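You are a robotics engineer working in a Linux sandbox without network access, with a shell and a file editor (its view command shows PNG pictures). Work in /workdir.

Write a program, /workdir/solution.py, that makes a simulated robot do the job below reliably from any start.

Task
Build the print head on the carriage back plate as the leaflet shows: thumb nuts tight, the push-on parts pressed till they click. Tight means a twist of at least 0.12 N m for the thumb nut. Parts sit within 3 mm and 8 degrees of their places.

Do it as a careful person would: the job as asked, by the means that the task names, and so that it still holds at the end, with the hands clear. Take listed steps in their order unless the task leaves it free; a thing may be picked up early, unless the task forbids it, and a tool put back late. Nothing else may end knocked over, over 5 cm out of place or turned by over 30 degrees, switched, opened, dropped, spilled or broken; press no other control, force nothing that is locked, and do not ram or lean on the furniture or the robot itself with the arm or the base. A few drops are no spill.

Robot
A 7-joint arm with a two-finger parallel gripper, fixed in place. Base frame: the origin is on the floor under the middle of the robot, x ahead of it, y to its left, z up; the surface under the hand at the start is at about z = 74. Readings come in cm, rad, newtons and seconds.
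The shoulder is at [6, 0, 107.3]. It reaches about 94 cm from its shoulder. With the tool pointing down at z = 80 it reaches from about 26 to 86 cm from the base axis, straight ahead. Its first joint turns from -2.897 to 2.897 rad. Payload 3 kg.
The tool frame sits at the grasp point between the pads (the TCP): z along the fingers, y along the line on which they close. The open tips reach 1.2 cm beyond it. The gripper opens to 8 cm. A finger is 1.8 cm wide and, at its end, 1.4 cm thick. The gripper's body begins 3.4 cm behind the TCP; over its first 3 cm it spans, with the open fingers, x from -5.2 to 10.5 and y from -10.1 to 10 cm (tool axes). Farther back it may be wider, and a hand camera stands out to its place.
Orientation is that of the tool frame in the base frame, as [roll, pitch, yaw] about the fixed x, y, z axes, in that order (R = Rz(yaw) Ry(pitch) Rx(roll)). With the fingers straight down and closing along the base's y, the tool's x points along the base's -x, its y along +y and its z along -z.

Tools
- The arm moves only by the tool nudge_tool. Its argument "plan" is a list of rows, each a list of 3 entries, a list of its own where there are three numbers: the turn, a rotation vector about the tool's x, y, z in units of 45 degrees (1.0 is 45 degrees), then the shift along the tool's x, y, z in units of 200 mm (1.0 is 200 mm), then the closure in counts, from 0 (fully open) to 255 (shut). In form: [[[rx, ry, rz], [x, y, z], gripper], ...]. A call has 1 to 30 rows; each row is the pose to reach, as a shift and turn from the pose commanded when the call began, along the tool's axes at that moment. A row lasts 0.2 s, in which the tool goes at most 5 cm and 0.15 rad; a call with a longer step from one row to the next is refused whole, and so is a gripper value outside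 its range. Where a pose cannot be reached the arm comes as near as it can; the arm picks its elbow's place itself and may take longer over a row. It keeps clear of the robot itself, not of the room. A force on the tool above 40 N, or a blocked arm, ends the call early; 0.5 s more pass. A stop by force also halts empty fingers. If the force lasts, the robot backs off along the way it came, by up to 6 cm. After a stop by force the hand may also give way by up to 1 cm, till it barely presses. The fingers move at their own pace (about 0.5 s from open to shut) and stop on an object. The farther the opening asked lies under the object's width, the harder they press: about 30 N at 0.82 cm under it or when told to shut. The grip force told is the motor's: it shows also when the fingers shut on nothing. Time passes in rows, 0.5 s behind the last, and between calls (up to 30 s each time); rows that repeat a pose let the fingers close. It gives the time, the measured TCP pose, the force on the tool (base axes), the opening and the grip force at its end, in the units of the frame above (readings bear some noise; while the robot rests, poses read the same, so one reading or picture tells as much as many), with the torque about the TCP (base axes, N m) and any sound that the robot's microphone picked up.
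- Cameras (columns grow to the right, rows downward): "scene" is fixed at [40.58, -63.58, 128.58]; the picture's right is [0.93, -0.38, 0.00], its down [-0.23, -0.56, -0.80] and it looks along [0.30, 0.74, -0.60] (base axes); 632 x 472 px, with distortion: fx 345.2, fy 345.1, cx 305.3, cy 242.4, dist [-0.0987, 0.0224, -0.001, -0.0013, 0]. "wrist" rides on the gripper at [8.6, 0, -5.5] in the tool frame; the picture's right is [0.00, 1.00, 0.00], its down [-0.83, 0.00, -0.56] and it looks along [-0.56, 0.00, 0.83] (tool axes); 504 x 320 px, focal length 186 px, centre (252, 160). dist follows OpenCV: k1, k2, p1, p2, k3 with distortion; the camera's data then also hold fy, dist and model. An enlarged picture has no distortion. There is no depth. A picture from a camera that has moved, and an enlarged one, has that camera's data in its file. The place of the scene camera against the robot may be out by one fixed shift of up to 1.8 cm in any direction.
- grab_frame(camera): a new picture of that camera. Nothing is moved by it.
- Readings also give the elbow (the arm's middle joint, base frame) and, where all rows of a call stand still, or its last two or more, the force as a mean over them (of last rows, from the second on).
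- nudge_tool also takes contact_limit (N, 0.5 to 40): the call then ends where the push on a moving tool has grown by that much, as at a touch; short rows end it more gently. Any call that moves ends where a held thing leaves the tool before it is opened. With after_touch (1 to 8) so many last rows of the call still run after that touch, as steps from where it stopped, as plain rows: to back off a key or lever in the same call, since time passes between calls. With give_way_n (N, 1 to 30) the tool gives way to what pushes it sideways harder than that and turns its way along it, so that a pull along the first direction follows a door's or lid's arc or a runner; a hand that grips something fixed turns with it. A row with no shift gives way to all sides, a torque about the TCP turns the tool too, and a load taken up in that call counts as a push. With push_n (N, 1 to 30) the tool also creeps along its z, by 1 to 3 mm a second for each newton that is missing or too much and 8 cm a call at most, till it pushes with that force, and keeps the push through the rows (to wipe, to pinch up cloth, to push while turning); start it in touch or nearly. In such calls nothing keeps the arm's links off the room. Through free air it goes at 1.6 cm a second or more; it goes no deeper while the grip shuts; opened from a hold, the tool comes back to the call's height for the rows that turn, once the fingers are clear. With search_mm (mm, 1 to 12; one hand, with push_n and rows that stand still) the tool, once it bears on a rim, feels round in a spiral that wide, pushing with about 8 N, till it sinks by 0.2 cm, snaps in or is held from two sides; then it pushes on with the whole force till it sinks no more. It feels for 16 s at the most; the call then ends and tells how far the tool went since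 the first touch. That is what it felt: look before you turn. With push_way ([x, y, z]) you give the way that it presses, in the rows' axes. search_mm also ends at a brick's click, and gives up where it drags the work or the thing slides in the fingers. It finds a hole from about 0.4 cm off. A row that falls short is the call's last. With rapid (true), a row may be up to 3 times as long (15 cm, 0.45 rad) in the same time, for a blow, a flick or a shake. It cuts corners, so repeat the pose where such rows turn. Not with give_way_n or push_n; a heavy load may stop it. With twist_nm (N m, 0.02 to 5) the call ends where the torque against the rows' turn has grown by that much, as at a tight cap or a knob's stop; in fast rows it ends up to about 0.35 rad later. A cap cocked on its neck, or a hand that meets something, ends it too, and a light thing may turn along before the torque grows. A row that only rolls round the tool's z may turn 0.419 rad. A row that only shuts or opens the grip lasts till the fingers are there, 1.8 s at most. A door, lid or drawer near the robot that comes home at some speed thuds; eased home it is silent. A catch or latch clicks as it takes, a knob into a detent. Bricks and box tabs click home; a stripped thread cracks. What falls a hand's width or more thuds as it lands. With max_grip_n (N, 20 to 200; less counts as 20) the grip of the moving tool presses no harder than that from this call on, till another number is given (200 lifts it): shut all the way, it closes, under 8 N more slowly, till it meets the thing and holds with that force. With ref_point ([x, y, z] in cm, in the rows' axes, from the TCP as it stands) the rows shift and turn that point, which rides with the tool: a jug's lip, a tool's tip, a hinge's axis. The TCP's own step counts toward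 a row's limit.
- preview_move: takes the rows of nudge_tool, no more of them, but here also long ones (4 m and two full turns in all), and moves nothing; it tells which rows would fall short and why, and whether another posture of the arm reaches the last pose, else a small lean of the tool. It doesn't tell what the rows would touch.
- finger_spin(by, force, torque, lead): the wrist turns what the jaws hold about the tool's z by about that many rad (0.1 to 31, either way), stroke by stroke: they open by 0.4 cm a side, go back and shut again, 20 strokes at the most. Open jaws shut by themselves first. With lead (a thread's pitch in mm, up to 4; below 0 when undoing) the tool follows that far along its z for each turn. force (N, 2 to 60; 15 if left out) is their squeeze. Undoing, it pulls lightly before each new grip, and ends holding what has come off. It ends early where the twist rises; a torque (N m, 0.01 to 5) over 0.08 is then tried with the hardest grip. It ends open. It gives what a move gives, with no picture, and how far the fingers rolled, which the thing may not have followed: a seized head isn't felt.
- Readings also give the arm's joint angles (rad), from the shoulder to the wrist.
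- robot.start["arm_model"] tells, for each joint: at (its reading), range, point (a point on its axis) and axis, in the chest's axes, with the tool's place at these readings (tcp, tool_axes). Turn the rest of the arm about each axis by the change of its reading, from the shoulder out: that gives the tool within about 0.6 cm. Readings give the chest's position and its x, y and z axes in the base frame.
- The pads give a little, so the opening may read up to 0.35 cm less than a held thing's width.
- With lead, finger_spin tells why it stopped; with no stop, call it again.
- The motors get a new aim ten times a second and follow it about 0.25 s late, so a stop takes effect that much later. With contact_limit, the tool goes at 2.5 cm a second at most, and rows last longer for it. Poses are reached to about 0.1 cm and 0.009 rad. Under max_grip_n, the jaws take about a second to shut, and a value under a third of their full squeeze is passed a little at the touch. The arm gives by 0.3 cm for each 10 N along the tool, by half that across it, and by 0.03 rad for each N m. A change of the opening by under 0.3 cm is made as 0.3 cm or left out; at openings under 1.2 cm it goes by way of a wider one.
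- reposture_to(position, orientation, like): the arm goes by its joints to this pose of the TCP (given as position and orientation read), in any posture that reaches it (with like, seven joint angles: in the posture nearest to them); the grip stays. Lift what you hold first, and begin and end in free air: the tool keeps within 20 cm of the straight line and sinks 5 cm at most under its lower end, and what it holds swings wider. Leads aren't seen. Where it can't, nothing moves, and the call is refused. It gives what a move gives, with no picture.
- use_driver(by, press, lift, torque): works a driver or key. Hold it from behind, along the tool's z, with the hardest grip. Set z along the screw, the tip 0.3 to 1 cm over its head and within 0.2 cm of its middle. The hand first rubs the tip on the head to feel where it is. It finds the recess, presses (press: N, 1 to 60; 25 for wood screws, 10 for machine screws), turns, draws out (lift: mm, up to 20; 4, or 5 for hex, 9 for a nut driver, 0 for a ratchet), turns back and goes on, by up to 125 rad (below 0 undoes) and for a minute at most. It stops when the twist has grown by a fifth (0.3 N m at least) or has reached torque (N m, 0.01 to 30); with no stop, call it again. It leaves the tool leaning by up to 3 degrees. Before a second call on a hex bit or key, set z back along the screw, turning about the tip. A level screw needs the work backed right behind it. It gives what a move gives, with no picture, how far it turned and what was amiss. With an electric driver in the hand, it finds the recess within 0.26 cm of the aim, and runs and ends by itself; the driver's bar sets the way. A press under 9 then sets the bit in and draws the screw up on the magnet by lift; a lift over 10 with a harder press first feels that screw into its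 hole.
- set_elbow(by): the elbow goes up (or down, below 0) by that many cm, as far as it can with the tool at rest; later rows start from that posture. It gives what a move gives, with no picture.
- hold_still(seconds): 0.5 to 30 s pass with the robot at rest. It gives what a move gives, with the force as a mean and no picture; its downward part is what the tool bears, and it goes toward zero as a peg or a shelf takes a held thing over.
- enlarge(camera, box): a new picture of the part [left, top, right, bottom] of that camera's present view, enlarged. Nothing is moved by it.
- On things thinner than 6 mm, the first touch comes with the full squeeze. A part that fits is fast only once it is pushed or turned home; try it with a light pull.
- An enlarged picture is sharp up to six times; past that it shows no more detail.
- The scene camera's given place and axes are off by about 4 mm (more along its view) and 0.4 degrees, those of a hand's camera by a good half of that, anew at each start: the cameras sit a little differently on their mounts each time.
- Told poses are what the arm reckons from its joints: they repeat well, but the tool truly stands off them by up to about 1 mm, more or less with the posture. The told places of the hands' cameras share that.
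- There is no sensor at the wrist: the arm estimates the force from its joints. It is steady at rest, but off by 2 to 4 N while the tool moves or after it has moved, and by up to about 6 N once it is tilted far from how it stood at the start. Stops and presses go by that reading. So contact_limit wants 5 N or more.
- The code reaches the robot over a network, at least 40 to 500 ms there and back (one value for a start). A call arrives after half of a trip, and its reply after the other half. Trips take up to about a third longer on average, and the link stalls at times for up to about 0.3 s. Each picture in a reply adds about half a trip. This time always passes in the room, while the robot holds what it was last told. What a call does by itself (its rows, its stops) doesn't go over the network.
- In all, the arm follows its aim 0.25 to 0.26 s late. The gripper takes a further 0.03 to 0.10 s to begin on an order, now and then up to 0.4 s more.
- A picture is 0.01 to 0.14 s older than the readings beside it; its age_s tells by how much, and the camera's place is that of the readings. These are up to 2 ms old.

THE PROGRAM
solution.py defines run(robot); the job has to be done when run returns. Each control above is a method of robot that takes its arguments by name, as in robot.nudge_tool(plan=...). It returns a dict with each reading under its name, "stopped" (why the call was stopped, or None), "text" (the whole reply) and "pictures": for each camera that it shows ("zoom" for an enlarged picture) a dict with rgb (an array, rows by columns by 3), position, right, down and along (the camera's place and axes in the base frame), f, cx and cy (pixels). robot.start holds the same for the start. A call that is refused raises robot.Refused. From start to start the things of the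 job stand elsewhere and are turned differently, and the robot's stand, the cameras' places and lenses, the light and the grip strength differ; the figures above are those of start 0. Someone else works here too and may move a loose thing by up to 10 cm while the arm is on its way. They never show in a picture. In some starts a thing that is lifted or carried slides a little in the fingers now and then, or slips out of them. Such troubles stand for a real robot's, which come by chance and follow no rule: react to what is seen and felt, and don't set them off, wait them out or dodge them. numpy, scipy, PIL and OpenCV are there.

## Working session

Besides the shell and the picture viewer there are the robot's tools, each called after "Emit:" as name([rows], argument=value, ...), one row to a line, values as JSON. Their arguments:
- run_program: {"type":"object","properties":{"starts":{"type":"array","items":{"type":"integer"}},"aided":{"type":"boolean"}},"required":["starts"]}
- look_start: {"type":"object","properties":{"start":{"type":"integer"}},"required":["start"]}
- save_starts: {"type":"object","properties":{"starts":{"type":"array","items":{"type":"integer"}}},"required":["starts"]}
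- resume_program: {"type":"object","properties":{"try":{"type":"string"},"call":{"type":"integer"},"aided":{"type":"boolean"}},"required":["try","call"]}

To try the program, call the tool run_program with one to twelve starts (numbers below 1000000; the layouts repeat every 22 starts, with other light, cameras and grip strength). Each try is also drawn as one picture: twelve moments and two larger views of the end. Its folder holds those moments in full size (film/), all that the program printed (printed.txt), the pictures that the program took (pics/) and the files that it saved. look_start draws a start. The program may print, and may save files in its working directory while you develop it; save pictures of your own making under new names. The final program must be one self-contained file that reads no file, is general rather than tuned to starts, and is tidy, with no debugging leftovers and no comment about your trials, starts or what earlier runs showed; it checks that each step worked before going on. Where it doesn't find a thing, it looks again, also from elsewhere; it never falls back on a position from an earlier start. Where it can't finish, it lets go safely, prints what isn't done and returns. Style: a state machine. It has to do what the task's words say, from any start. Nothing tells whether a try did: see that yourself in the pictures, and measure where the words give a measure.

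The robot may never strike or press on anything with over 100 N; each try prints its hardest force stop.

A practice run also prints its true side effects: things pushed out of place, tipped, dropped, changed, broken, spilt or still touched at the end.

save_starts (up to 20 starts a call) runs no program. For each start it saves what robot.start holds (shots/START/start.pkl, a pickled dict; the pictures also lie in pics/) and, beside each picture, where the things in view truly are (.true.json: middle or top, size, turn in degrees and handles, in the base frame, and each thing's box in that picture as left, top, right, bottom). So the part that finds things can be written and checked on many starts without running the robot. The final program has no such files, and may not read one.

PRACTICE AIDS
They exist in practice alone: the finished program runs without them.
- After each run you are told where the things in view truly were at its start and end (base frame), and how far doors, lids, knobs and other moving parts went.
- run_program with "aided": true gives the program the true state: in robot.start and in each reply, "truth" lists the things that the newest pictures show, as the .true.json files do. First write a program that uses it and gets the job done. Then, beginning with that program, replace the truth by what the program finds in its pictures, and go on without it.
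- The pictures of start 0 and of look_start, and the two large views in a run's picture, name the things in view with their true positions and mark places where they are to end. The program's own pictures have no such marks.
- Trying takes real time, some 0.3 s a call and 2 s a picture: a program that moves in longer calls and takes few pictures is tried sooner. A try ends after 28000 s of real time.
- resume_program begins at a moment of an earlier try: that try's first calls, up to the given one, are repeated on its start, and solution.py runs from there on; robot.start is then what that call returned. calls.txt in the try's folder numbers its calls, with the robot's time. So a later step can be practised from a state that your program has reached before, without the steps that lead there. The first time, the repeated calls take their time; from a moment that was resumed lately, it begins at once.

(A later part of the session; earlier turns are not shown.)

```bash
cd /workdir && ls && wc -l src/* && cat dev/m_note.py && tail -5 solution.py
```

```text
dev
pics
runs
shots
solution.py
src
start0
   76 src/a_geom.py
  123 src/b_shape.py
  324 src/c_parts.py
  177 src/d_fit.py
  148 src/e_find.py
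  184 src/f_arm.py
  317 src/g_plan.py
  535 src/h_job.py
 1884 total
import pickle as _pk, time as _tm, traceback as _tb, os as _os
SKIP_NUTS=False
RESUME=None
_N=[0]; _T0=_tm.time(); _JOB=[None]; _CALLS=[0]
def _fmt(v):
    if isinstance(v,(float,np.floating)): return f'{v:.2f}'
    if isinstance(v,(np.ndarray,list,tuple)):
        try: return '['+' '.join((f'{x:.3f}' if len(v)==6 and i>2 else f'{x:.2f}').replace('0.','.') if abs(x)<1 else f'{x:.2f}' for i,x in enumerate(np.ravel(v)))+']'
        except Exception: return str(v)
    return str(v)
def extra(r):
    std={'stopped','text','time_s','position','orientation','ft_force','wrist_torque','gripper_width','grasp_force','joint angles','elbow','chest position','chest axes','pictures','truth','joints allow a turn about the tool\'s z of','mean force'}
    d={k:v for k,v in r.items() if k not in std and not k.startswith('stopped')}
    return (str(d) if d else '')+' '+(str(r['stopped']).replace('stopped in ','').replace('the force on the tool changed by as much as was asked','touch').split('; the commanded')[0][:90] if r['stopped'] else '')
_LOG=open('log.txt','w')
def note(*a,pictures=()):
    tag=''
    for p,things in pictures:
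        im=cv2.resize((255*(p.rgb[...,::-1]/255.)**0.8).astype('uint8'),None,fx=1,fy=1); keep=p.blockers
        for t in things:
            T=inverse(p.camera)@t.frame
            pts,px,n=p.visible_edges(t.kind.shape,T)
            if not len(pts): continue
            off,w=p.nearest_edges(px,n,2)
            for q,o,ww in zip(px,off,w): cv2.circle(im,tuple(int(round(v*16)) for v in q),10,(0,255,0) if (ww>0 and abs(o)<1.2) else (255,0,255),-1,cv2.LINE_AA,4)
        im=np.ascontiguousarray(im[::-1,::-1]); cv2.putText(im,f'{_N[0]} {a[0]}',(4,16),0,.5,(255,255,255)); cv2.imwrite(f'n{_N[0]:03d}.jpg',im)
        _dump(dict(rgb=p.rgb,f=p.focal,cx=p.centre[0]+.5,cy=p.centre[1]+.5,tool=p.tool,camera=p.camera,things=[(t.kind.name,t.frame) for t in things],opening=_JOB[0].arm.opening,blockers=[(_names().get(id(s)),f) for s,f in keep]),f'n{_N[0]:03d}.pkl')
        tag+=f' #{_N[0]}'; _N[0]+=1
    _LOG.write(f"{_JOB[0].arm.reply['time_s']:.0f} "+' '.join(_fmt(v) for v in a)+tag+'\n'); _LOG.flush()
def _objects():
    o={}
    for k in (*KINDS,HOLDER,BACK):
        o['K'+k.name]=k; o['S'+k.name]=k.shape
        for i,g in enumerate(k.grips): o[f'G{i}{k.name}']=g
    return o
def _names(): return {id(v):k for k,v in _objects().items()}
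def _dump(obj,path):
    names=_names()
    class P(_pk.Pickler):
        def persistent_id(s,o): return 'robot' if isinstance(o,_Spy) else names.get(id(o))
    with open(path,'wb') as f: P(f).dump(obj)
def _load(path,robot=None):
    objs={**_objects(),'robot':robot}
    class U(_pk.Unpickler):
        def persistent_load(s,k): return objs[k]
        def find_class(s,m,n): return globals()[n] if n in('Job','Arm','Eye','Bench','Thing','Step','Plan','Grasp','Picture','Shape','Grip') else super().find_class(m,n)
    return U(open(path,'rb')).load()
def _plain(o):
    if isinstance(o,(Job,Arm,Eye,Bench,Thing,Step,Plan,Grasp)): return o
def checkpoint(job):
    import io,zlib,copyreg
    grid=job.bench.grid; job.bench.grid=None; names=_names()
    class P(_pk.Pickler):
        def persistent_id(s,o): return 'robot' if isinstance(o,_Spy) else ('C'+o.__name__ if o in _CLASSES else None) if isinstance(o,type) else names.get(id(o))
    b=io.BytesIO(); P(b).dump(job); job.bench.grid=grid
    open(f'state{_CALLS[0]}.z','wb').write(zlib.compress(b.getvalue(),1)); _LOG.write(f'-- call {_CALLS[0]} real {_tm.time()-_T0:.0f}\n')
_CLASSES=(Job,Arm,Eye,Bench,Thing,Step,Plan,Grasp)
def restore(path,robot=None):
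    import io,zlib
    objs={**_objects(),'robot':robot,**{'C'+c.__name__:c for c in _CLASSES}}
    class U(_pk.Unpickler):
        def persistent_load(s,k): return objs[k]
    job=U(io.BytesIO(zlib.decompress(open(path,'rb').read()))).load()
    job.bench.grid=Bench(job.bench.holder.frame).grid
    return job
class _Spy:
    def __init__(s,r): s._r=r; s.start=r.start; s.Refused=r.Refused; s.f=open('replies.txt','w')
    def __getattr__(s,name):
        def call(**k):
            _CALLS[0]+=1; r=getattr(s._r,name)(**k)
            if name not in('enlarge','grab_frame'): s.f.write(f"#{_CALLS[0]} {name} { {a:(b if a!='plan' else len(b)) for a,b in k.items()} }\n{r['text']}\n"); s.f.flush()
            for line in r['text'].split('\n'):
                if any(w in line for w in('sound','heard','thud','crack','left the')): _LOG.write(f"{r['time_s']:.0f} ! {line}\n")
            return r
        return call
def run(robot):
    spy=_Spy(robot)
    if RESUME:
        _CALLS[0]=RESUME[1]; j=restore(f'/workdir/runs/{RESUME[0]}/state{RESUME[1]}.z',spy)
        for k,v in vars(Job(spy) if 'pictures' in spy.start and 'wrist' in spy.start['pictures'] else Job.__new__(Job)).items(): j.__dict__.setdefault(k,v)
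        for s,n in zip(j.steps,leaflet()): vars(s).update({k:v for k,v in vars(n).items() if k not in('thing','tries')})
    else: j=Job(spy)
    _JOB[0]=j
    try: j.run(j.choose) if RESUME else j.run()
    except Exception: print(_tb.format_exc()[-900:])
    finally:
        if j.bench: 
            cv2.imwrite('map.png',cv2.applyColorMap((np.sqrt(j.bench.heights()/30)*255).astype('u1'),cv2.COLORMAP_TURBO)[::-1])
        print('done',sum(s.thing is not None for s in j.steps),'real',round(_tm.time()-_T0),'cpu',round(_tm.process_time()))
            cv2.imwrite('map.png',cv2.applyColorMap((np.sqrt(j.bench.heights()/30)*255).astype('u1'),cv2.COLORMAP_TURBO)[::-1])
        print('done',sum(s.thing is not None for s in j.steps),'real',round(_tm.time()-_T0),'cpu',round(_tm.process_time()))


SKIP_NUTS=True
```

```bash
cd /workdir && cat src/h_job.py
```

```text
# ----------------------------------------------------------------------------------------------
# The job, as a state machine: each state is a method that returns the next state
# ----------------------------------------------------------------------------------------------

SURVEY_HEIGHT = 25.0
SURVEY_SPOTS = [(x, y) for row, y in enumerate((-20, -2, 16)) for x in (-23, 0, 23)[:: 1 - 2 * (row % 2)]]
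OUTER_SPOTS = [(42, 12), (42, -10), (30, -34), (10, -34), (-10, -34), (-30, -34), (-42, -10), (-42, 12)]
LOOK_GAP = 2.3
OVER_PINS = 0.35
MOST_TRIES = 14
DITHERS = ((0, 0), (0, 0), (0.1, 0), (-0.1, 0), (0, 0.08), (0, -0.08))  # added to the aim after each miss of the pins
SEAT_TOLERANCE = 0.17

# How far a fit may stray from what is expected: the shift along x, y and z and the turn about them
IN_HOLDER = (0.12, 0.12, 0.03, 0.001, 0.001, 0.008)
IN_FINGERS = (0.3, 0.08, 0.2, 0.005, 0.05, 0.01)
ON_SEAT = (0.03, 0.03, 0.3, 0.02, 0.02, 0.03)

PITCH = 0.08
THREAD = 0.48  # how far a nut has to be screwed down
STROKE_LIMIT = 2.55
STROKE_OPENING = 2.6
TIGHT = 0.22  # N m
NUT_GRIP = 30  # N; the pads then slip on the nut before its thread comes to harm


class Job:
    def __init__(self, robot):
        self.arm = Arm(robot)
        self.eye = Eye(robot, self.arm)
        self.steps = leaflet()
        self.bench = None
        self.step = None
        self.plan = None
        self.hold = None  # the pose of the held part in the tool's frame
        self.angle = 0.0  # by how much that part is to be turned on its seat
        self.goal = None  # the pose of the tool once that part is home
        self.misses = 0
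        self.fast = False  # whether that part has clicked home or resists the twist
        self.left = 0.0  # how far the nut has still to go down
        self.hints = []  # doubtful sightings of parts
        self.places = None  # where a missing part is still to be looked for
        self.early = []  # parts to be moved into the open before the print head is in the way

    def run(self, state=None):
        state = state or self.find_jig
        while state is not None:
            state = state()

    # ---- moving and looking ----

    def travel(self, target, opening=None):
        """Rises, passes over everything and sinks to the target; tells whether it arrived."""
        arm = self.arm
        load = None if self.hold is None else apply(self.hold, self.plan.thing.kind.shape.points)
        height = Room(self.bench).travel_height(arm.aim, target, max(arm.opening, opening or 0), load)
        up, over = (shift(z=max(height - end[2, 3], 0)) @ end for end in (arm.aim, target))
        return (
            (up[2, 3] < arm.aim[2, 3] + 0.1 or arm.move(up))
            and arm.move(over, opening)
            and (over[2, 3] < target[2, 3] + 0.01 or arm.move(target))
        )

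    @property
    def holding(self):
        return self.arm.opening > 0.5

    def block(self, picture, thing):
        """Tells the picture what may hide the thing in it."""
        back = inverse(picture.camera)
        near = [other for other in self.bench.things if norm(other.middle - thing.middle) < other.kind.radius + thing.kind.radius + 4]
        picture.blockers = [(other.kind.shape, back @ other.frame) for other in near if other is not thing]
        picture.blockers.append((finger_shape(self.arm.opening), back @ picture.tool))
        if self.hold is not None and thing is not self.plan.thing:
            picture.blockers.append((self.plan.thing.kind.shape, back @ picture.tool @ self.hold))

    def picture_of(self, thing, margin, also=np.zeros((0, 3))):
        picture = self.eye.on(np.vstack([thing.corners, also]), margin)
        self.block(picture, thing)
        return picture

    def view(self, spot, heading=None):
        """Goes to where the camera looks down on the spot, and takes a picture."""
        room = Room(self.bench)
        azimuth = polar(spot)[1]
        for lean in np.radians((0, 7, 14, 21, 28)):
            for way in (azimuth,) if heading is None else (heading, azimuth):
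                tool = tool_pose((0, 0, 0), way, lean)
                ahead = SURVEY_HEIGHT * math.tan(0.27 + lean) * np.array([math.cos(way), math.sin(way), 0])
                tool[:3, 3] = spot - ahead + Z * SURVEY_HEIGHT - (tool @ self.eye.mount)[:3, 3]
                if in_reach(tool) and room.for_hand(tool, FULL_OPENING) > 1 and self.travel(tool, FULL_OPENING):
                    return self.eye.enlarged((252, 88), 1.8)
        return None

    def scan(self, spot, heading=None, kinds=KINDS, any_way=False):
        """Looks at the bench round the spot and brings the list of loose parts up to date."""
        bench = self.bench
        picture = self.view(spot, heading)
        if picture is None:
            return None
        for thing in list(bench.loose):
            if picture.inside(picture.project(thing.corners), 4).all():
                self.block(picture, thing)
                fit = fit_pose([picture], thing.kind.shape, thing.frame, LYING, (4, 3, 2, 2))
                if fit.share < 0.45 and fit.counts[0] > 30:
                    note("gone", thing.kind.name, thing.middle, fit.share)
                    bench.loose.remove(thing)
        picture.blockers = []
        found, hints = detect(picture, bench.things, kinds, any_way)
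        note("scan", spot, [(t.kind.name, t.middle.round(1).tolist(), round(t.share, 2)) for t in found], [(t.kind.name, t.middle[:2].round().tolist(), round(t.share, 2)) for t in hints if t.share > 0.4], pictures=[(picture, found)])
        for thing in found:
            bench.add(thing)
        self.hints += hints
        bench.record(picture)
        return picture

    def find_base(self, picture, kind):
        """Finds a mounted part in the picture, and moves the print head along with it."""
        base = next(thing for thing in self.bench.mounted if thing.kind is kind)
        self.block(picture, base)
        fit = search(picture, kind.shape, [base.frame], 0.24, 0.04, IN_HOLDER)
        note("base", kind.name, fit.share, fit.counts, twist_between(base.frame, fit.frame), pictures=[(picture, [Thing(kind, fit.frame)])])
        if fit.share > 0.55 and fit.counts[0] >= 25:
            self.bench.follow(base, fit.frame)

    def look_at_held(self, points=np.zeros((0, 3))):
        """Finds how the part sits in the fingers; gives the picture, which also shows the points, if that worked."""
        thing = self.plan.thing
        thing.frame = self.arm.tool @ self.hold
        back = inverse(self.eye.mount)
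        for margin, reach, angles in ((0.5, 0.4, (0,)), (1.2, 1.0, np.arange(-0.7, 0.75, 0.1))):
            picture = self.picture_of(thing, margin, points)
            offsets = lattice(0.06, (reach, 0, reach))
            starts = []
            for hold in (turn(Y, angle) @ self.hold for angle in angles):
                scores = picture.match(thing.kind.shape, back @ hold, offsets @ back[:3, :3].T, 0.05)
                scores -= 0.05 * np.linalg.norm(offsets, axis=1)
                starts.append((scores.max(), shift(*offsets[scores.argmax()]) @ hold))
            start = max(starts, key=lambda start: start[0])[1]
            fit = fit_edges([(picture, thing.kind.shape)], lambda state: [back @ nudged(start, state)], IN_FINGERS, reaches=(8, 6, 4, 3, 2, 2))
            hold = nudged(start, fit.state)
            note("held", fit.share, twist_between(self.hold, hold), fit.spread[[0, 2, 4]], pictures=[(picture, [Thing(thing.kind, picture.tool @ hold)])])
            if fit.share > 0.55:
                self.hold = hold
                return picture
        return None

    # ---- states: getting to know the bench ----

    def find_jig(self):
        """Calibrates the camera, and looks for the back plate from where the hand is and then all round."""
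        arm, eye = self.arm, self.eye
        arm.grip(FULL_OPENING)
        calibrated = eye.calibrate()
        start = polar(arm.tool[:3, 3])[1]
        azimuths = sorted(np.arange(-1.8, 2.5, 0.6), key=lambda azimuth: abs(azimuth - start - 0.1))
        for azimuth in (None, *azimuths):
            if azimuth is not None:
                arm.move(tool_pose(from_polar(48, azimuth, TABLE + 26), azimuth))
                calibrated = calibrated or eye.calibrate()
            for guess in jig_guesses(eye.wide()) if calibrated else ():
                picture = eye.on(apply(guess, JIG_SHAPE.corners), 2)
                halves = [[guess @ turn(Z, half + angle) @ shift(y=-0.5) for angle in (-0.05, 0, 0.05)] for half in (0, math.pi)]
                fits = [search(picture, JIG_SHAPE, frames, 1.5, 0.25, (1, 1, 0.3, 0.002, 0.002, 0.2)) for frames in halves]
                fit = max(fits, key=lambda fit: fit.share)
                note("jig guess", [fit.share for fit in fits], fit.frame[:3, 3], yaw_of(fit.frame))
                if fit.share > 0.6:
                    self.bench = Bench(fit.frame)
                    return self.measure_jig
        return self.give_up("the back plate was not found")

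    def measure_jig(self):
        """Finds the studs exactly, from close by and from three sides."""
        holder = self.bench.holder
        pictures = []
        for angle in (-1.3, 0.2, 1.7):
            if self.travel(tool_pose(holder.frame[:3, 3] + Z * 11, polar(holder.middle)[1] + angle)):
                pictures.append(self.eye.on(apply(holder.frame, JIG_SHAPE.corners), 0.4))
        fit = self.eye.refine(pictures, JIG_SHAPE, holder.frame)
        note("jig", fit.frame[:3, 3], yaw_of(fit.frame), fit.shares, fit.state[:6], fit.state[6:], self.eye.mount[:3, 3], self.arm.reply["grasp_force"])
        if fit.share <= 0.6:
            return self.give_up("the back plate could not be made out")
        self.bench = Bench(pose(fit.frame[:3, 3], Z * yaw_of(fit.frame)))
        return self.survey

    def survey(self):
        bench = self.bench
        frame = bench.holder.frame
        pictures = [self.scan(apply(frame, (*spot, 0)), yaw_of(frame) + math.pi / 2) for spot in SURVEY_SPOTS]
        for picture in filter(None, pictures):
            bench.record(picture)
        return self.follow_hints

    def missing(self, kind):
        return sum(step.kind is kind and step.thing is None for step in self.steps) > sum(thing.kind is kind for thing in self.bench.loose)

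    def follow_hints(self):
        """Looks straight at the doubtful sightings of parts that are still missing."""
        for hint in sorted(self.hints, key=lambda hint: -hint.share)[:40]:
            if hint.share > 0.4 and self.missing(hint.kind):
                self.scan(hint.middle * (1, 1, 0) + Z * TABLE, polar(hint.middle)[1] + 0.3)
        self.early = hemmed_in(self.bench, self.steps)
        note("survey", len(self.bench.loose), "missing", [k.name for k in KINDS if self.missing(k)], "early", [t.kind.name for t in self.early])
        return self.choose

    def look_again(self):
        """Looks for the part that is missing, first where it is likeliest to be."""
        kind, frame = self.step.kind, self.bench.holder.frame
        if self.places is None:
            self.places = [hint.middle * (1, 1, 0) + Z * TABLE for hint in self.hints if hint.kind is kind][-4:]
            self.places += [apply(frame, (*spot, 0)) for spot in SURVEY_SPOTS + OUTER_SPOTS]
        if not self.places:
            return self.give_up(f"no {kind.name} was found")
        spot = self.places.pop(0)
        self.scan(spot, polar(spot)[1] + 0.6, [kind], any_way=True)
        return self.choose

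    def look_round(self, place, kind):
        """Looks for a part that has left its place, till one of its kind turns up."""
        known = list(self.bench.loose)
        middle = place * (1, 1, 0) + Z * TABLE
        outward = unit(np.append(place[:2] - SHOULDER[:2], 0))
        for offset, any_way in ((0, False), (-9, False), (9, False), (0, True)):
            self.scan(middle + offset * outward, kinds=[kind] if any_way else KINDS, any_way=any_way)
            if any(thing.kind is kind and thing not in known for thing in self.bench.loose):
                break
        return self.choose

    # ---- states: taking a part ----

    def choose(self):
        """Picks the next step of the leaflet, a part for it and the way to take that part."""
        bench = self.bench
        checkpoint(self)
        self.step = step = next((step for step in self.steps if step.thing is None), None)
        if step is None:
            return self.finish
        self.early = [thing for thing in self.early if thing in bench.loose]
        while self.early:
            self.plan = plan_for(self.early[:1], None, bench)
            if self.plan:
                return self.approach
            self.early.pop(0)
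        things = [thing for thing in bench.loose if thing.kind is step.kind]
        if not things:
            return self.look_again
        self.places = None
        step.tries += 1
        if step.tries > MOST_TRIES:
            return self.give_up(f"the {step.kind.name} could not be fitted")
        self.plan = plan_for(things, bench.seat_of(step), bench)
        return self.approach if self.plan else self.give_up(f"the hand does not get at the {step.kind.name}")

    def approach(self):
        """Hovers over the part and finds it exactly."""
        plan, thing = self.plan, self.plan.thing
        note("approach", thing.kind.name, thing.middle, "seat" if plan.to_seat else "right" if plan.turn_up else "shift", plan.grasp.heading, plan.grasp.lean, plan.grasp.skew, plan.grasp.room)
        if not self.travel(shift(z=HOVER) @ plan.grasp.tool, plan.grasp.opening):
            return self.back_off
        picture = self.picture_of(thing, 0.8)
        angles = (0, -0.08, 0.08) if thing.kind.period or not thing.upright else (0,)
        frames = [nudged(thing.frame, np.array([0, 0, 0, 0, 0, angle])) for angle in angles]
        fit = search(picture, thing.kind.shape, frames, 0.8, 0.08, (0.5, 0.5, 0.04, 0.005, 0.005, 0.2))
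        note("close look", fit.share, twist_between(thing.frame, fit.frame), pictures=[(picture, [Thing(thing.kind, fit.frame)])])
        if fit.share < 0.45:
            self.bench.loose.remove(thing)
            return self.look_round(thing.middle, thing.kind)
        turned = twist_between(thing.frame, fit.frame)[5]
        thing.frame = fit.frame
        self.plan = replace(plan, grasp=grasp_of(thing, plan.grasp.grip, plan.grasp.heading + turned, plan.grasp.lean, plan.grasp.skew))
        return self.take

    def take(self):
        arm, plan = self.arm, self.plan
        if not arm.move(shift(z=HOVER - 1) @ plan.grasp.tool) or arm.descend(np.linspace(0, HOVER - 1, 7)[1:], 12):
            return self.back_off
        arm.grip(0)
        note("gripped", arm.opening, arm.reply["grasp_force"], twist_between(plan.grasp.tool, arm.tool))
        if not -0.5 < arm.opening - plan.grasp.grip.width < 0.25 + 2 * abs(plan.grasp.skew):
            arm.grip(plan.grasp.opening)
            return self.back_off
        self.hold = inverse(arm.tool) @ plan.grasp.tool @ plan.hold
        self.hold[1, 3] = plan.hold[1, 3]
        self.bench.loose.remove(plan.thing)
        self.early = [thing for thing in self.early if thing is not plan.thing]
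        self.misses, self.fast = 0, False
        return self.carry if plan.to_seat else self.set_down

    def back_off(self):
        """The empty hand met something or missed its part: it rises, and the place is looked at anew."""
        note("back off", extra(self.arm.reply))
        self.arm.rise(HOVER)
        self.scan(self.plan.thing.middle * (1, 1, 0) + Z * TABLE)
        self.early = self.early[1:]
        return self.choose

    def lost(self):
        """The part has left the fingers."""
        place, self.hold = self.arm.tool[:3, 3], None
        note("LOST", self.plan.thing.kind.name, place, self.arm.reply["text"])
        self.arm.rise(HOVER)
        return self.look_round(place, self.plan.thing.kind)

    def set_down(self):
        """Puts the held part on a free spot, from where it can be taken in a better way."""
        arm, plan, kind = self.arm, self.plan, self.plan.thing.kind
        seat = self.bench.seat_of(next(step for step in self.steps if step.kind is kind))
        tool = setting_down(plan, self.hold, seat, self.bench)
        if tool is None:
            return self.give_up(f"there is no room for the {kind.name}")
        arrived = self.travel(shift(z=1.8) @ tool)
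        if not self.holding:
            return self.lost
        if not arrived:
            return self.give_up("the arm was blocked")
        self.look_at_held()
        gap = apply(arm.aim @ self.hold, kind.shape.corners)[:, 2].min() - TABLE
        touched = arm.descend([*np.linspace(0, gap - 0.3, 5)[1:], *(gap + np.arange(-0.2, 0.25, 0.1))], 6)
        note("set down", tool[:3, 3], touched, gap, arm.tool[2, 3] - tool[2, 3], arm.reply["ft_force"], (arm.tool @ self.hold)[2, :3])
        arm.grip(plan.grasp.opening)
        plan.thing.frame = settled(kind, arm.tool @ self.hold)
        self.bench.add(plan.thing)
        self.hold = None
        arm.rise(HOVER)
        return self.choose

    # ---- states: fitting a part ----

    def tool_on_seat(self):
        return self.bench.seat_of(self.step) @ turn(Z, self.angle) @ inverse(self.hold)

    @property
    def height(self):
        """How far the held part is above its seat."""
        return self.arm.tool[2, 3] - self.goal[2, 3]

    def carry(self):
        step = self.step
        seating = best_seating(step.kind, self.bench.seat_of(step), self.hold, self.plan.grasp.grip.width, Room(self.bench))
        if seating is None:
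            return self.set_down
        self.angle = seating[1]
        arrived = self.travel(shift(z=step.entry + LOOK_GAP) @ self.tool_on_seat())
        if not self.holding:
            return self.lost
        return self.align if arrived else self.set_down

    def align(self):
        """Finds the held part and the pins in one picture, and brings the one just over the other."""
        arm, step = self.arm, self.step
        pins = [(*pin, step.seat[2] + step.entry - depth) for pin in step.pins for depth in (0, 1)]
        picture = self.look_at_held(apply(self.bench.back.frame, pins))
        if picture is None or self.hold[2, 2] > -0.985 or self.hold[2, 3] > self.plan.hold[2, 3] + 0.4:
            return self.set_down
        self.find_base(picture, step.base)
        self.goal = self.tool_on_seat() @ shift(*DITHERS[self.misses])
        arm.move(shift(z=step.entry + OVER_PINS) @ self.goal)
        note("over", twist_between(shift(z=step.entry + OVER_PINS) @ self.goal, arm.tool))
        return self.insert if self.holding else self.lost

    def lower(self, aside=(0, 0)):
        """Goes down to the seat or till something bears, slowly at the pins' tips and at the end."""
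        heights = np.arange(self.height - 0.1, -0.3, -0.1)
        slow = (heights > self.step.entry - 0.5) | (heights < 0.3) | (np.arange(len(heights)) % 4 == 0)
        if len(heights):
            self.arm.descend(self.height - heights[slow], 10, aside)
        self.fast |= self.arm.clicked
        note("lower", self.height, "of", self.step.entry, twist_between(self.goal, self.arm.tool), self.arm.reply["ft_force"], extra(self.arm.reply))

    def insert(self):
        """Lowers the part onto its pins."""
        arm, step = self.arm, self.step
        self.lower(0.6 * (self.goal - arm.tool)[:2, 3])
        if self.holding and self.height > step.entry - 0.25:
            arm.press(12, rows=3)
            note("nudge", self.height, twist_between(self.goal, arm.tool), arm.reply["ft_force"], extra(arm.reply))
            if self.holding and self.height > step.entry - 0.25:
                return self.lift_off
            self.fast |= arm.clicked
            self.lower()
        if not self.holding:
            return self.lost
        return self.start_nut if step.kind is NUT else self.press if step.clicks else self.release

    def lift_off(self):
        """The part bears on the tips of its pins: it is lifted for a new look, and in the end taken anew."""
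        self.misses += 1
        self.arm.rise(self.step.entry + LOOK_GAP - self.height)
        if not self.holding:
            return self.lost
        return self.align if self.misses < len(DITHERS) else self.set_down

    def press(self):
        """Presses the held part harder and harder till it clicks."""
        arm = self.arm
        for force in (14, 20, 26):
            if not self.fast:
                arm.press(force)
                self.fast = arm.clicked
                note("press", force, self.height, twist_between(self.goal, arm.tool), arm.reply["ft_force"], extra(arm.reply))
        return self.release

    def release(self):
        self.arm.grip(self.plan.grasp.grip.width + 0.5)
        self.hold, self.misses = None, 0
        self.arm.rise(self.step.entry + 2.5 - self.height)
        return self.verify

    def push(self):
        """Presses on the top of the part with the fingertips."""
        arm, step = self.arm, self.step
        top = apply(self.bench.seat_of(step), (0, 0, step.kind.top))
        tool = tool_pose(top + Z * 1.2, polar(top)[1] + ROLL_MIDDLE + wrist_roll(self.goal))
        arm.move(shift(z=step.entry + 0.5) @ tool, step.push_opening)
        arm.descend(np.linspace(0, step.entry + 0.7, 16)[1:], 8)
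        self.fast |= arm.clicked
        note("push touch", twist_between(tool, arm.tool), extra(arm.reply))
        for force in (20, 32) if step.clicks else (14,):
            if not self.fast:
                arm.press(force)
                self.fast = arm.clicked
                note("push", force, twist_between(tool, arm.tool), arm.reply["ft_force"], extra(arm.reply))
        arm.move(shift(z=step.entry + 2.5) @ tool)
        arm.grip(self.plan.grasp.opening)
        return self.verify

    def free_rolls(self):
        """The rolls of the wrist at which the open fingers round the nut keep clear of the plate's pins."""
        seat = self.bench.seat_of(self.step)
        x, y, _ = self.step.seat
        pin = min(CLAMP_PINS + DUCT_PINS, key=lambda pin: math.dist(pin, (x, y)))
        to_pin = yaw_of(seat) + math.atan2(pin[1] - y, pin[0] - x) - polar(seat[:3, 3])[1] - ROLL_MIDDLE
        return [roll for roll in np.arange(-STROKE_LIMIT, STROKE_LIMIT + 0.01, 0.05) if abs(wrap(roll - to_pin, math.pi)) < 1.0]

    def start_nut(self):
        """Turns the nut onto its thread before it is let go."""
        arm = self.arm
        axis = apply(arm.aim @ self.hold, (0, 0, 0))
        roll, rolls = wrist_roll(arm.aim), self.free_rolls()
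        end = max([rolls[0]] + [other for other in rolls if other < roll - 1.5])
        turns = np.linspace(0, end - roll, math.ceil(abs(end - roll) / 0.14) + 1)[1:]
        arm.follow([pose(axis, Z * angle) @ shift(*-axis) @ arm.aim for angle in turns], max_grip_n=NUT_GRIP)
        self.left = THREAD - (roll - end) * PITCH / FULL_TURN
        self.hold, self.misses = None, 0
        note("started", self.left, arm.opening, arm.reply["ft_force"], extra(arm.reply))
        return self.screw

    def screw(self):
        """Turns the nut stroke by stroke till it resists twice running."""
        arm, seat = self.arm, self.bench.seat_of(self.step)
        middle = polar(seat[:3, 3])[1] + ROLL_MIDDLE
        last, *_, first = self.free_rolls()

        def at(roll, tips):
            return tool_pose(seat[:3, 3] + Z * (tips + 1.2), middle + roll)

        def sweep(start, end, tips):
            return [at(roll, tips) for roll in np.linspace(start, end, math.ceil(abs(end - start) / 0.41) + 1)[1:]]

        stops = 0
        while stops < 2 and self.left > -0.7 * THREAD and not SKIP_NUTS:
            tips = NUT.grips[0].point[2] + max(self.left, 0)
            roll = wrist_roll(arm.aim)
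            back = [arm.aim, *path(arm.aim, at(roll, 1.5)), *sweep(roll, first, 1.5)]
            arm.follow(back, [STROKE_OPENING] * len(back))
            stroke = [at(first, tips)] * 3 + sweep(first, last, tips)
            arm.follow(stroke, [STROKE_OPENING] * 2 + [0] * (len(stroke) - 2), twist_nm=0.32 if self.left > 0.05 else TIGHT, max_grip_n=NUT_GRIP)
            rolled = first - wrist_roll(arm.tool)
            self.left -= rolled * PITCH / FULL_TURN
            stops = stops + 1 if arm.stopped and (stops == 0 or rolled < 2) else int(arm.stopped)
            note("stroke", self.left, rolled, stops, arm.opening, arm.reply["ft_force"], arm.reply["wrist_torque"], extra(arm.reply))
            if abs(arm.opening - 1.9) > 0.3:
                break
        self.fast = stops >= 2 or SKIP_NUTS
        arm.grip(STROKE_OPENING)
        arm.rise(3.2)
        return self.verify

    def above_seat(self, thing):
        """How far the part is above its seat, or None if it is not seen on its pins."""
        step = self.step
        picture = self.picture_of(thing, 0.8, thing.corners + Z * min(step.entry, 2.7))
        self.find_base(picture, step.base)
        self.block(picture, thing)
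        frames = [shift(z=height) @ thing.frame for height in np.arange(-0.1, step.entry + 0.1, 0.1)]
        fit = search(picture, step.kind.shape, frames, 0.1, 0.05, ON_SEAT)
        note("CHECK", step.kind.name, fit.share, fit.counts, twist_between(thing.frame, fit.frame), pictures=[(picture, [Thing(step.kind, fit.frame)])])
        if step.kind is PLATE and fit.share > 0.55:
            self.bench.follow(thing, fit.frame)
        return fit.frame[2, 3] - thing.frame[2, 3] if fit.share > 0.55 else None

    def verify(self):
        """Looks whether the part is on its seat, and goes on with it if it is not or if it is not fast."""
        step, bench = self.step, self.bench
        thing = Thing(step.kind, bench.seat_of(step))
        bench.mounted.append(thing)
        height = self.above_seat(thing)
        if height is None and self.travel(tool_pose(thing.middle + Z * 8, polar(thing.middle)[1] - 0.5), FULL_OPENING):
            height = self.above_seat(thing)
        if height is None:
            bench.mounted.remove(thing)
            return self.lost
        self.misses += 1
        seated = height < SEAT_TOLERANCE or (SKIP_NUTS and step.kind is NUT)
        if self.misses <= 3 and not (seated and (self.fast or not (step.clicks or step.kind is NUT))):
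            bench.mounted.remove(thing)
            self.left, self.fast = height, False
            return self.screw if step.kind is NUT else self.push
        step.thing = thing
        following = self.steps[(self.steps.index(step) + 1) % len(self.steps)]
        return self.measure_head if following.kind in (PLATE, HOT_END) else self.choose

    def measure_head(self):
        """Finds how the print head lies in its holder, from above its middle."""
        kind = PLATE if self.step.kind is NUT else BACK
        frame = self.bench.back.frame
        if self.travel(tool_pose(apply(frame, (0, 2.5, 11)), yaw_of(frame) + math.pi / 2), FULL_OPENING):
            self.find_base(self.eye.on(apply(frame, [(*stud, z) for stud in STUDS for z in (2, 5)]), 1.5), kind)
        return self.choose

    # ---- states: the end ----

    def give_up(self, reason):
        print("gave up:", reason, extra(self.arm.reply))
        return None

    def finish(self):
        self.arm.rise(10, FULL_OPENING)
        return None


def run(robot):
    Job(robot).run()
```

Emit:
run_program(starts=[0,1,3,4,6,9])

```text
start 0: the program ran to its end; ended at 522 s after 396 calls; force stops 0; side effects: none; picture: runs/017_start0/film.png
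truly, at the start (base frame, cm): wheel spacer middle [65.1, 37.4, 74.5], turned 125.0 degrees; carriage wheel middle [71.0, 15.3, 74.5], turned 64.0 degrees; wheel spacer middle [50.1, 25.6, 74.5], turned -38.0 degrees; carriage wheel middle [70.8, 36.2, 74.5], turned -80.0 degrees; carriage wheel middle [63.9, 29.5, 74.5], turned -84.0 degrees; wheel spacer middle [51.2, 7.8, 74.5], turned -139.0 degrees; carriage wheel middle [68.6, 19.9, 74.5], turned -171.0 degrees; carriage front plate middle [61.5, -7.8, 75.4], turned -106.0 degrees; hot end middle [76.7, 2.1, 75.1], turned -21.0 degrees; hot end fan middle [69.0, 4.1, 74.5], turned 12.0 degrees; thumb nut middle [61.0, 35.8, 74.6], turned -86.0 degrees; thumb nut middle [46.1, 27.1, 74.6], turned 101.0 degrees; thumb nut middle [75.8, 12.3, 74.6], turned -102.0 degrees; thumb nut middle [74.1, 42.4, 74.6], turned 163.0 degrees; hot end clamp middle [75.4, 26.8, 74.5], turned 32.0 degrees; fan shroud middle [76.5, 17.4, 76.3], turned -87.0 degrees
truly, at the end (base frame, cm): carriage wheel middle [57.9, 10.8, 76.5], turned -54.0 degrees; carriage front plate middle [60.4, 16.4, 78.4], turned -90.0 degrees; hot end middle [61.0, 16.5, 79.2], turned -90.0 degrees; hot end fan middle [69.0, 4.1, 74.5], turned 12.0 degrees; thumb nut middle [63.9, 21.1, 79.3], turned 160.0 degrees; thumb nut middle [63.9, 11.9, 79.3], turned -3.0 degrees; thumb nut middle [57.9, 10.9, 79.3], turned 136.0 degrees; thumb nut middle [57.9, 22.1, 79.3], turned 16.0 degrees; hot end clamp middle [55.1, 32.9, 74.5], turned 110.0 degrees; fan shroud middle [76.5, 17.4, 76.3], turned -87.0 degrees; fan guard middle [40.6, 18.2, 74.4], turned -84.0 degrees; yellow air duct middle [76.0, -10.5, 75.1], turned -17.0 degrees; green air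 duct middle [82.8, -11.2, 75.1], turned 1.0 degrees; carriage back plate middle [60.9, 16.5, 76.7], turned -90.0 degrees; print head leaflet middle [91.9, 16.5, 87.3], turned -90.0 degrees
gave up: the clamp could not be fitted  
done 14 real 771 cpu 39

start 1: the program ran to its end; ended at 636 s after 362 calls; force stops 0; side effects: none; picture: runs/017_start1/film.png
truly, at the start (base frame, cm): carriage wheel middle [37.3, 5.7, 74.5], turned 111.0 degrees; carriage wheel middle [39.3, -0.9, 74.5], turned 16.0 degrees; wheel spacer middle [67.4, -16.1, 74.5], turned 67.0 degrees; carriage wheel middle [77.7, 3.6, 74.5], turned -68.0 degrees; carriage wheel middle [68.5, 26.9, 74.5], turned 4.0 degrees; carriage front plate middle [55.4, -10.7, 75.4], turned -92.0 degrees; hot end middle [68.4, -7.3, 75.1], turned -100.0 degrees; hot end fan middle [48.0, 7.4, 74.5], turned -120.0 degrees; thumb nut middle [69.6, 19.5, 74.6], turned 4.0 degrees; thumb nut middle [60.4, 16.1, 74.7], turned 3.0 degrees; thumb nut middle [51.4, 16.6, 74.6], turned 85.0 degrees; thumb nut middle [51.9, 25.0, 74.6], turned -110.0 degrees; hot end clamp middle [77.1, 9.3, 74.5], turned -32.0 degrees; fan shroud middle [69.4, 13.0, 76.3], turned -107.0 degrees; fan guard middle [76.4, 16.7, 74.4], turned 17.0 degrees; yellow air duct middle [69.7, -22.7, 75.1], turned 158.0 degrees
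truly, at the end (base frame, cm): carriage wheel middle [58.0, 12.2, 76.5], turned 31.0 degrees; carriage front plate middle [60.4, 6.5, 78.4], turned -90.0 degrees; hot end middle [61.1, 6.5, 79.2], turned -91.0 degrees; hot end fan middle [48.0, 7.4, 74.5], turned -120.0 degrees; thumb nut middle [58.0, 12.2, 79.3], turned -136.0 degrees; thumb nut middle [57.9, 1.0, 79.3], turned -159.0 degrees; thumb nut middle [64.0, 1.9, 79.3], turned -47.0 degrees; thumb nut middle [64.0, 11.1, 79.3], turned 135.0 degrees; hot end clamp middle [61.6, 25.0, 74.5], turned 114.0 degrees; fan shroud middle [69.4, 13.0, 76.3], turned -107.0 degrees; fan guard middle [76.4, 16.7, 74.4], turned 17.0 degrees; yellow air duct middle [69.7, -22.7, 75.1], turned 158.0 degrees; green air duct middle [51.3, -25.0, 75.1], turned -160.0 degrees; carriage back plate middle [61.0, 6.5, 76.7], turned -90.0 degrees; print head leaflet middle [91.9, 6.5, 87.3], turned -90.0 degrees
gave up: the clamp could not be fitted  
done 14 real 795 cpu 39

start 3: the program ran to its end; ended at 402 s after 299 calls; force stops 0; side effects: head clamp is still touched; picture: runs/017_start3/film.png
truly, at the start (base frame, cm): carriage wheel middle [25.0, 39.3, 74.5], turned -51.0 degrees; carriage wheel middle [27.3, 56.0, 74.5], turned 80.0 degrees; carriage wheel middle [21.2, 43.5, 74.5], turned -123.0 degrees; carriage wheel middle [30.8, 59.3, 74.5], turned 135.0 degrees; carriage front plate middle [50.2, 27.5, 75.4], turned -60.0 degrees; hot end middle [36.4, 30.5, 75.1], turned -27.0 degrees; hot end fan middle [34.9, 39.4, 74.5], turned -46.0 degrees; thumb nut middle [51.2, 41.5, 74.6], turned -21.0 degrees; thumb nut middle [30.3, 45.8, 74.6], turned 47.0 degrees; thumb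 nut middle [22.1, 51.6, 74.6], turned -119.0 degrees; hot end clamp middle [39.8, 72.4, 74.5], turned -92.0 degrees; fan shroud middle [56.5, 58.4, 76.3], turned 101.0 degrees; fan guard middle [32.2, 81.6, 74.4], turned 24.0 degrees; yellow air duct middle [72.2, 44.5, 75.1], turned -1.0 degrees; green air duct middle [58.8, 41.8, 75.1], turned 147.0 degrees
truly, at the end (base frame, cm): carriage front plate middle [41.9, 51.0, 78.4], turned -45.0 degrees; hot end middle [42.3, 51.4, 79.2], turned -45.0 degrees; hot end fan middle [34.9, 39.4, 74.5], turned -46.0 degrees; thumb nut middle [47.6, 50.2, 79.3], turned -123.0 degrees; thumb nut middle [36.1, 53.1, 79.3], turned -17.0 degrees; thumb nut middle [41.1, 56.7, 79.3], turned 127.0 degrees; thumb nut middle [44.0, 45.2, 79.3], turned -40.0 degrees; hot end clamp middle [44.2, 53.4, 79.5], turned 135.0 degrees; fan shroud middle [56.5, 58.4, 76.3], turned 101.0 degrees; fan guard middle [32.2, 81.6, 74.4], turned 24.0 degrees; yellow air duct middle [72.2, 44.5, 75.1], turned -1.0 degrees; green air duct middle [58.8, 41.8, 75.1], turned 147.0 degrees; carriage back plate middle [42.2, 51.3, 76.7], turned -45.0 degrees; print head leaflet middle [63.9, 73.1, 87.3], turned -45.0 degrees; fan cover middle [70.0, 24.0, 76.9], turned -135.0 degrees
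run
    try: j.run(j.choose) if RESUME else j.run()
                                        ~~~~~^^
  File "solution.py", line 1399, in run
    state = state()
  File "solution.py", line 1771, in push
    arm.press(force)
    ~~~~~~~~~^^^^^^^
  File "solution.py", line 960, in press
    self.follow([start] * rows, push_n=force)
    ~~~~~~~~~~~^^^^^^^^^^^^^^^^^^^^^^^^^^^^^^
  File "solution.py", line 929, in follow
    self._read(self.robot.nudge_tool(plan=rows, **options))
               ~~~~~~~~~~~~~~~~~~~~~^^^^^^^^^^^^^^^^^^^^^^
  File "solution.py", line 1956, in call
    _CALLS[0]+=1; r=getattr(s._r,name)(**k)
                    ~~~~~~~~~~~~~~~~~~^^^^^
           ~~~~~~~~~~~~^^
Refused: 32 is not a number from 1 to 30

done 14 real 705 cpu 31

start 4: the program ran to its end; ended at 582 s after 382 calls; force stops 0; side effects: none; picture: runs/017_start4/film.png
truly, at the start (base frame, cm): wheel spacer middle [65.3, -2.4, 74.5], turned -86.0 degrees; carriage wheel middle [41.3, 25.6, 74.5], turned 25.0 degrees; wheel spacer middle [44.7, 20.6, 74.5], turned -70.0 degrees; carriage wheel middle [69.0, 21.8, 74.5], turned -124.0 degrees; wheel spacer middle [61.5, -18.1, 74.5], turned -160.0 degrees; carriage wheel middle [51.4, 17.3, 74.5], turned -11.0 degrees; wheel spacer middle [48.8, 22.2, 74.5], turned -132.0 degrees; carriage wheel middle [81.8, 35.3, 74.5], turned 24.0 degrees; carriage front plate middle [37.4, -3.4, 75.4], turned -73.0 degrees; hot end middle [70.5, -4.2, 75.1], turned 159.0 degrees; hot end fan middle [57.2, 24.4, 74.5], turned 113.0 degrees; thumb nut middle [38.6, 19.3, 74.6], turned -30.0 degrees; thumb nut middle [63.4, 25.8, 74.6], turned 135.0 degrees; thumb nut middle [74.1, 5.1, 74.6], turned 112.0 degrees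; thumb nut middle [54.4, 29.8, 74.6], turned 80.0 degrees; hot end clamp middle [77.8, -1.5, 74.5], turned 57.0 degrees
truly, at the end (base frame, cm): carriage wheel middle [58.0, 5.9, 76.5], turned -139.0 degrees; carriage front plate middle [60.5, 11.5, 78.4], turned -91.0 degrees; hot end middle [61.1, 11.5, 79.2], turned -91.0 degrees; hot end fan middle [57.2, 24.4, 74.5], turned 113.0 degrees; thumb nut middle [64.0, 16.1, 79.3], turned -146.0 degrees; thumb nut middle [64.0, 6.9, 79.3], turned 39.0 degrees; thumb nut middle [58.0, 6.0, 79.3], turned -24.0 degrees; hot end clamp middle [65.7, -6.6, 74.5], turned 84.0 degrees; fan shroud middle [64.9, 32.8, 76.3], turned 64.0 degrees; fan guard middle [48.1, 8.3, 74.4], turned 167.0 degrees; yellow air duct middle [52.4, -5.7, 75.1], turned 76.0 degrees; green air duct middle [78.1, -14.5, 75.1], turned 162.0 degrees; fan cover middle [61.5, -27.5, 76.9], turned -180.0 degrees; carriage back plate middle [61.0, 11.5, 76.7], turned -90.0 degrees; print head leaflet middle [92.1, 9.9, 87.3], turned -90.0 degrees; control board leaflet middle [91.9, -43.0, 87.3], turned -90.0 degrees
gave up: the clamp could not be fitted  
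done 14 real 778 cpu 40

start 6: the program ran to its end; ended at 689 s after 483 calls; force stops 0; side effects: none; picture: runs/017_start6/film.png
truly, at the start (base frame, cm): wheel spacer middle [44.2, 66.7, 74.5], turned -124.0 degrees; carriage wheel middle [26.6, 53.0, 74.5], turned 20.0 degrees; wheel spacer middle [28.1, 63.2, 74.5], turned -32.0 degrees; carriage wheel middle [24.5, 69.9, 74.5], turned -103.0 degrees; wheel spacer middle [53.5, 64.0, 74.5], turned 97.0 degrees; carriage wheel middle [42.1, 78.1, 74.5], turned 55.0 degrees; wheel spacer middle [30.8, 44.4, 74.5], turned -126.0 degrees; carriage wheel middle [29.3, 48.9, 74.5], turned -143.0 degrees; carriage front plate middle [52.7, 42.1, 75.4], turned -45.0 degrees; hot end middle [65.2, 59.8, 75.1], turned -125.0 degrees; hot end fan middle [41.1, 34.2, 74.5], turned -42.0 degrees; thumb nut middle [36.0, 70.2, 74.6], turned -2.0 degrees; thumb nut middle [45.2, 74.2, 74.6], turned 154.0 degrees; thumb nut middle [36.0, 48.8, 74.6], turned -130.0 degrees; thumb nut middle [52.7, 68.7, 74.6], turned 30.0 degrees; hot end clamp middle [56.5, 50.6, 74.5], turned -41.0 degrees
truly, at the end (base frame, cm): carriage wheel middle [47.4, 57.2, 76.5], turned -117.0 degrees; wheel spacer middle [43.8, 52.2, 75.5], turned 39.0 degrees; carriage wheel middle [43.8, 52.2, 76.5], turned -155.0 degrees; wheel spacer middle [47.4, 57.1, 75.5], turned -127.0 degrees; carriage front plate middle [41.7, 57.9, 78.4], turned -45.0 degrees; hot end middle [42.1, 58.4, 79.2], turned -46.0 degrees; hot end fan middle [41.1, 34.2, 74.5], turned -42.0 degrees; thumb nut middle [47.4, 57.2, 79.3], turned 41.0 degrees; thumb nut middle [43.8, 52.3, 79.3], turned -86.0 degrees; thumb nut middle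 [41.0, 63.7, 79.3], turned 162.0 degrees; thumb nut middle [36.0, 60.2, 79.3], turned 147.0 degrees; hot end clamp middle [52.7, 41.0, 74.5], turned 131.0 degrees; fan shroud middle [33.6, 46.1, 76.3], turned 149.0 degrees; fan guard middle [14.6, 57.9, 74.4], turned 151.0 degrees; yellow air duct middle [62.3, 34.3, 75.1], turned 4.0 degrees; green air duct middle [52.7, 58.2, 75.1], turned -45.0 degrees
gave up: the clamp could not be fitted  
done 14 real 907 cpu 43

start 9: the program ran to its end; ended at 485 s after 297 calls; force stops 0; side effects: none; picture: runs/017_start9/film.png
truly, at the start (base frame, cm): wheel spacer middle [37.2, 65.3, 74.5], turned -30.0 degrees; carriage wheel middle [14.9, 64.3, 74.5], turned -125.0 degrees; carriage wheel middle [4.3, 48.6, 74.5], turned 23.0 degrees; wheel spacer middle [45.8, 68.9, 74.5], turned 128.0 degrees; carriage wheel middle [37.5, 49.0, 74.5], turned 139.0 degrees; carriage wheel middle [36.4, 72.9, 74.5], turned 60.0 degrees; carriage front plate middle [42.4, 40.9, 75.4], turned 42.0 degrees; hot end middle [20.4, 50.1, 75.1], turned 30.0 degrees; hot end fan middle [24.8, 83.5, 74.5], turned -87.0 degrees; thumb nut middle [14.8, 74.0, 74.6], turned 30.0 degrees; thumb nut middle [11.1, 77.5, 74.6], turned -108.0 degrees; thumb nut middle [40.9, 75.2, 74.6], turned -96.0 degrees; thumb nut middle [40.9, 68.3, 74.6], turned -25.0 degrees; hot end clamp middle [46.5, 61.3, 74.5], turned -101.0 degrees; fan shroud middle [61.0, 52.2, 76.3], turned 163.0 degrees; fan guard middle [31.5, 79.1, 74.4], turned -70.0 degrees
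truly, at the end (base frame, cm): carriage front plate middle [27.6, 65.1, 78.4], turned -45.0 degrees; hot end fan middle [24.8, 83.5, 74.5], turned -87.0 degrees; thumb nut middle [26.8, 70.8, 79.3], turned -68.0 degrees; thumb nut middle [33.3, 64.3, 79.3], turned 131.0 degrees; thumb nut middle [40.9, 75.2, 74.6], turned -96.0 degrees; hot end clamp middle [46.5, 61.3, 74.5], turned -101.0 degrees; fan shroud middle [61.0, 52.2, 76.3], turned 163.0 degrees; fan guard middle [31.5, 79.1, 74.4], turned -70.0 degrees; yellow air duct middle [42.7, 55.9, 75.1], turned 160.0 degrees; green air duct middle [54.5, 59.3, 75.1], turned -160.0 degrees; print head leaflet middle [49.0, 86.5, 87.3], turned -46.0 degrees; fan cover middle [55.9, 38.2, 76.9], turned -135.0 degrees
gave up: the thumb nut could not be fitted  
done 12 real 668 cpu 37
```

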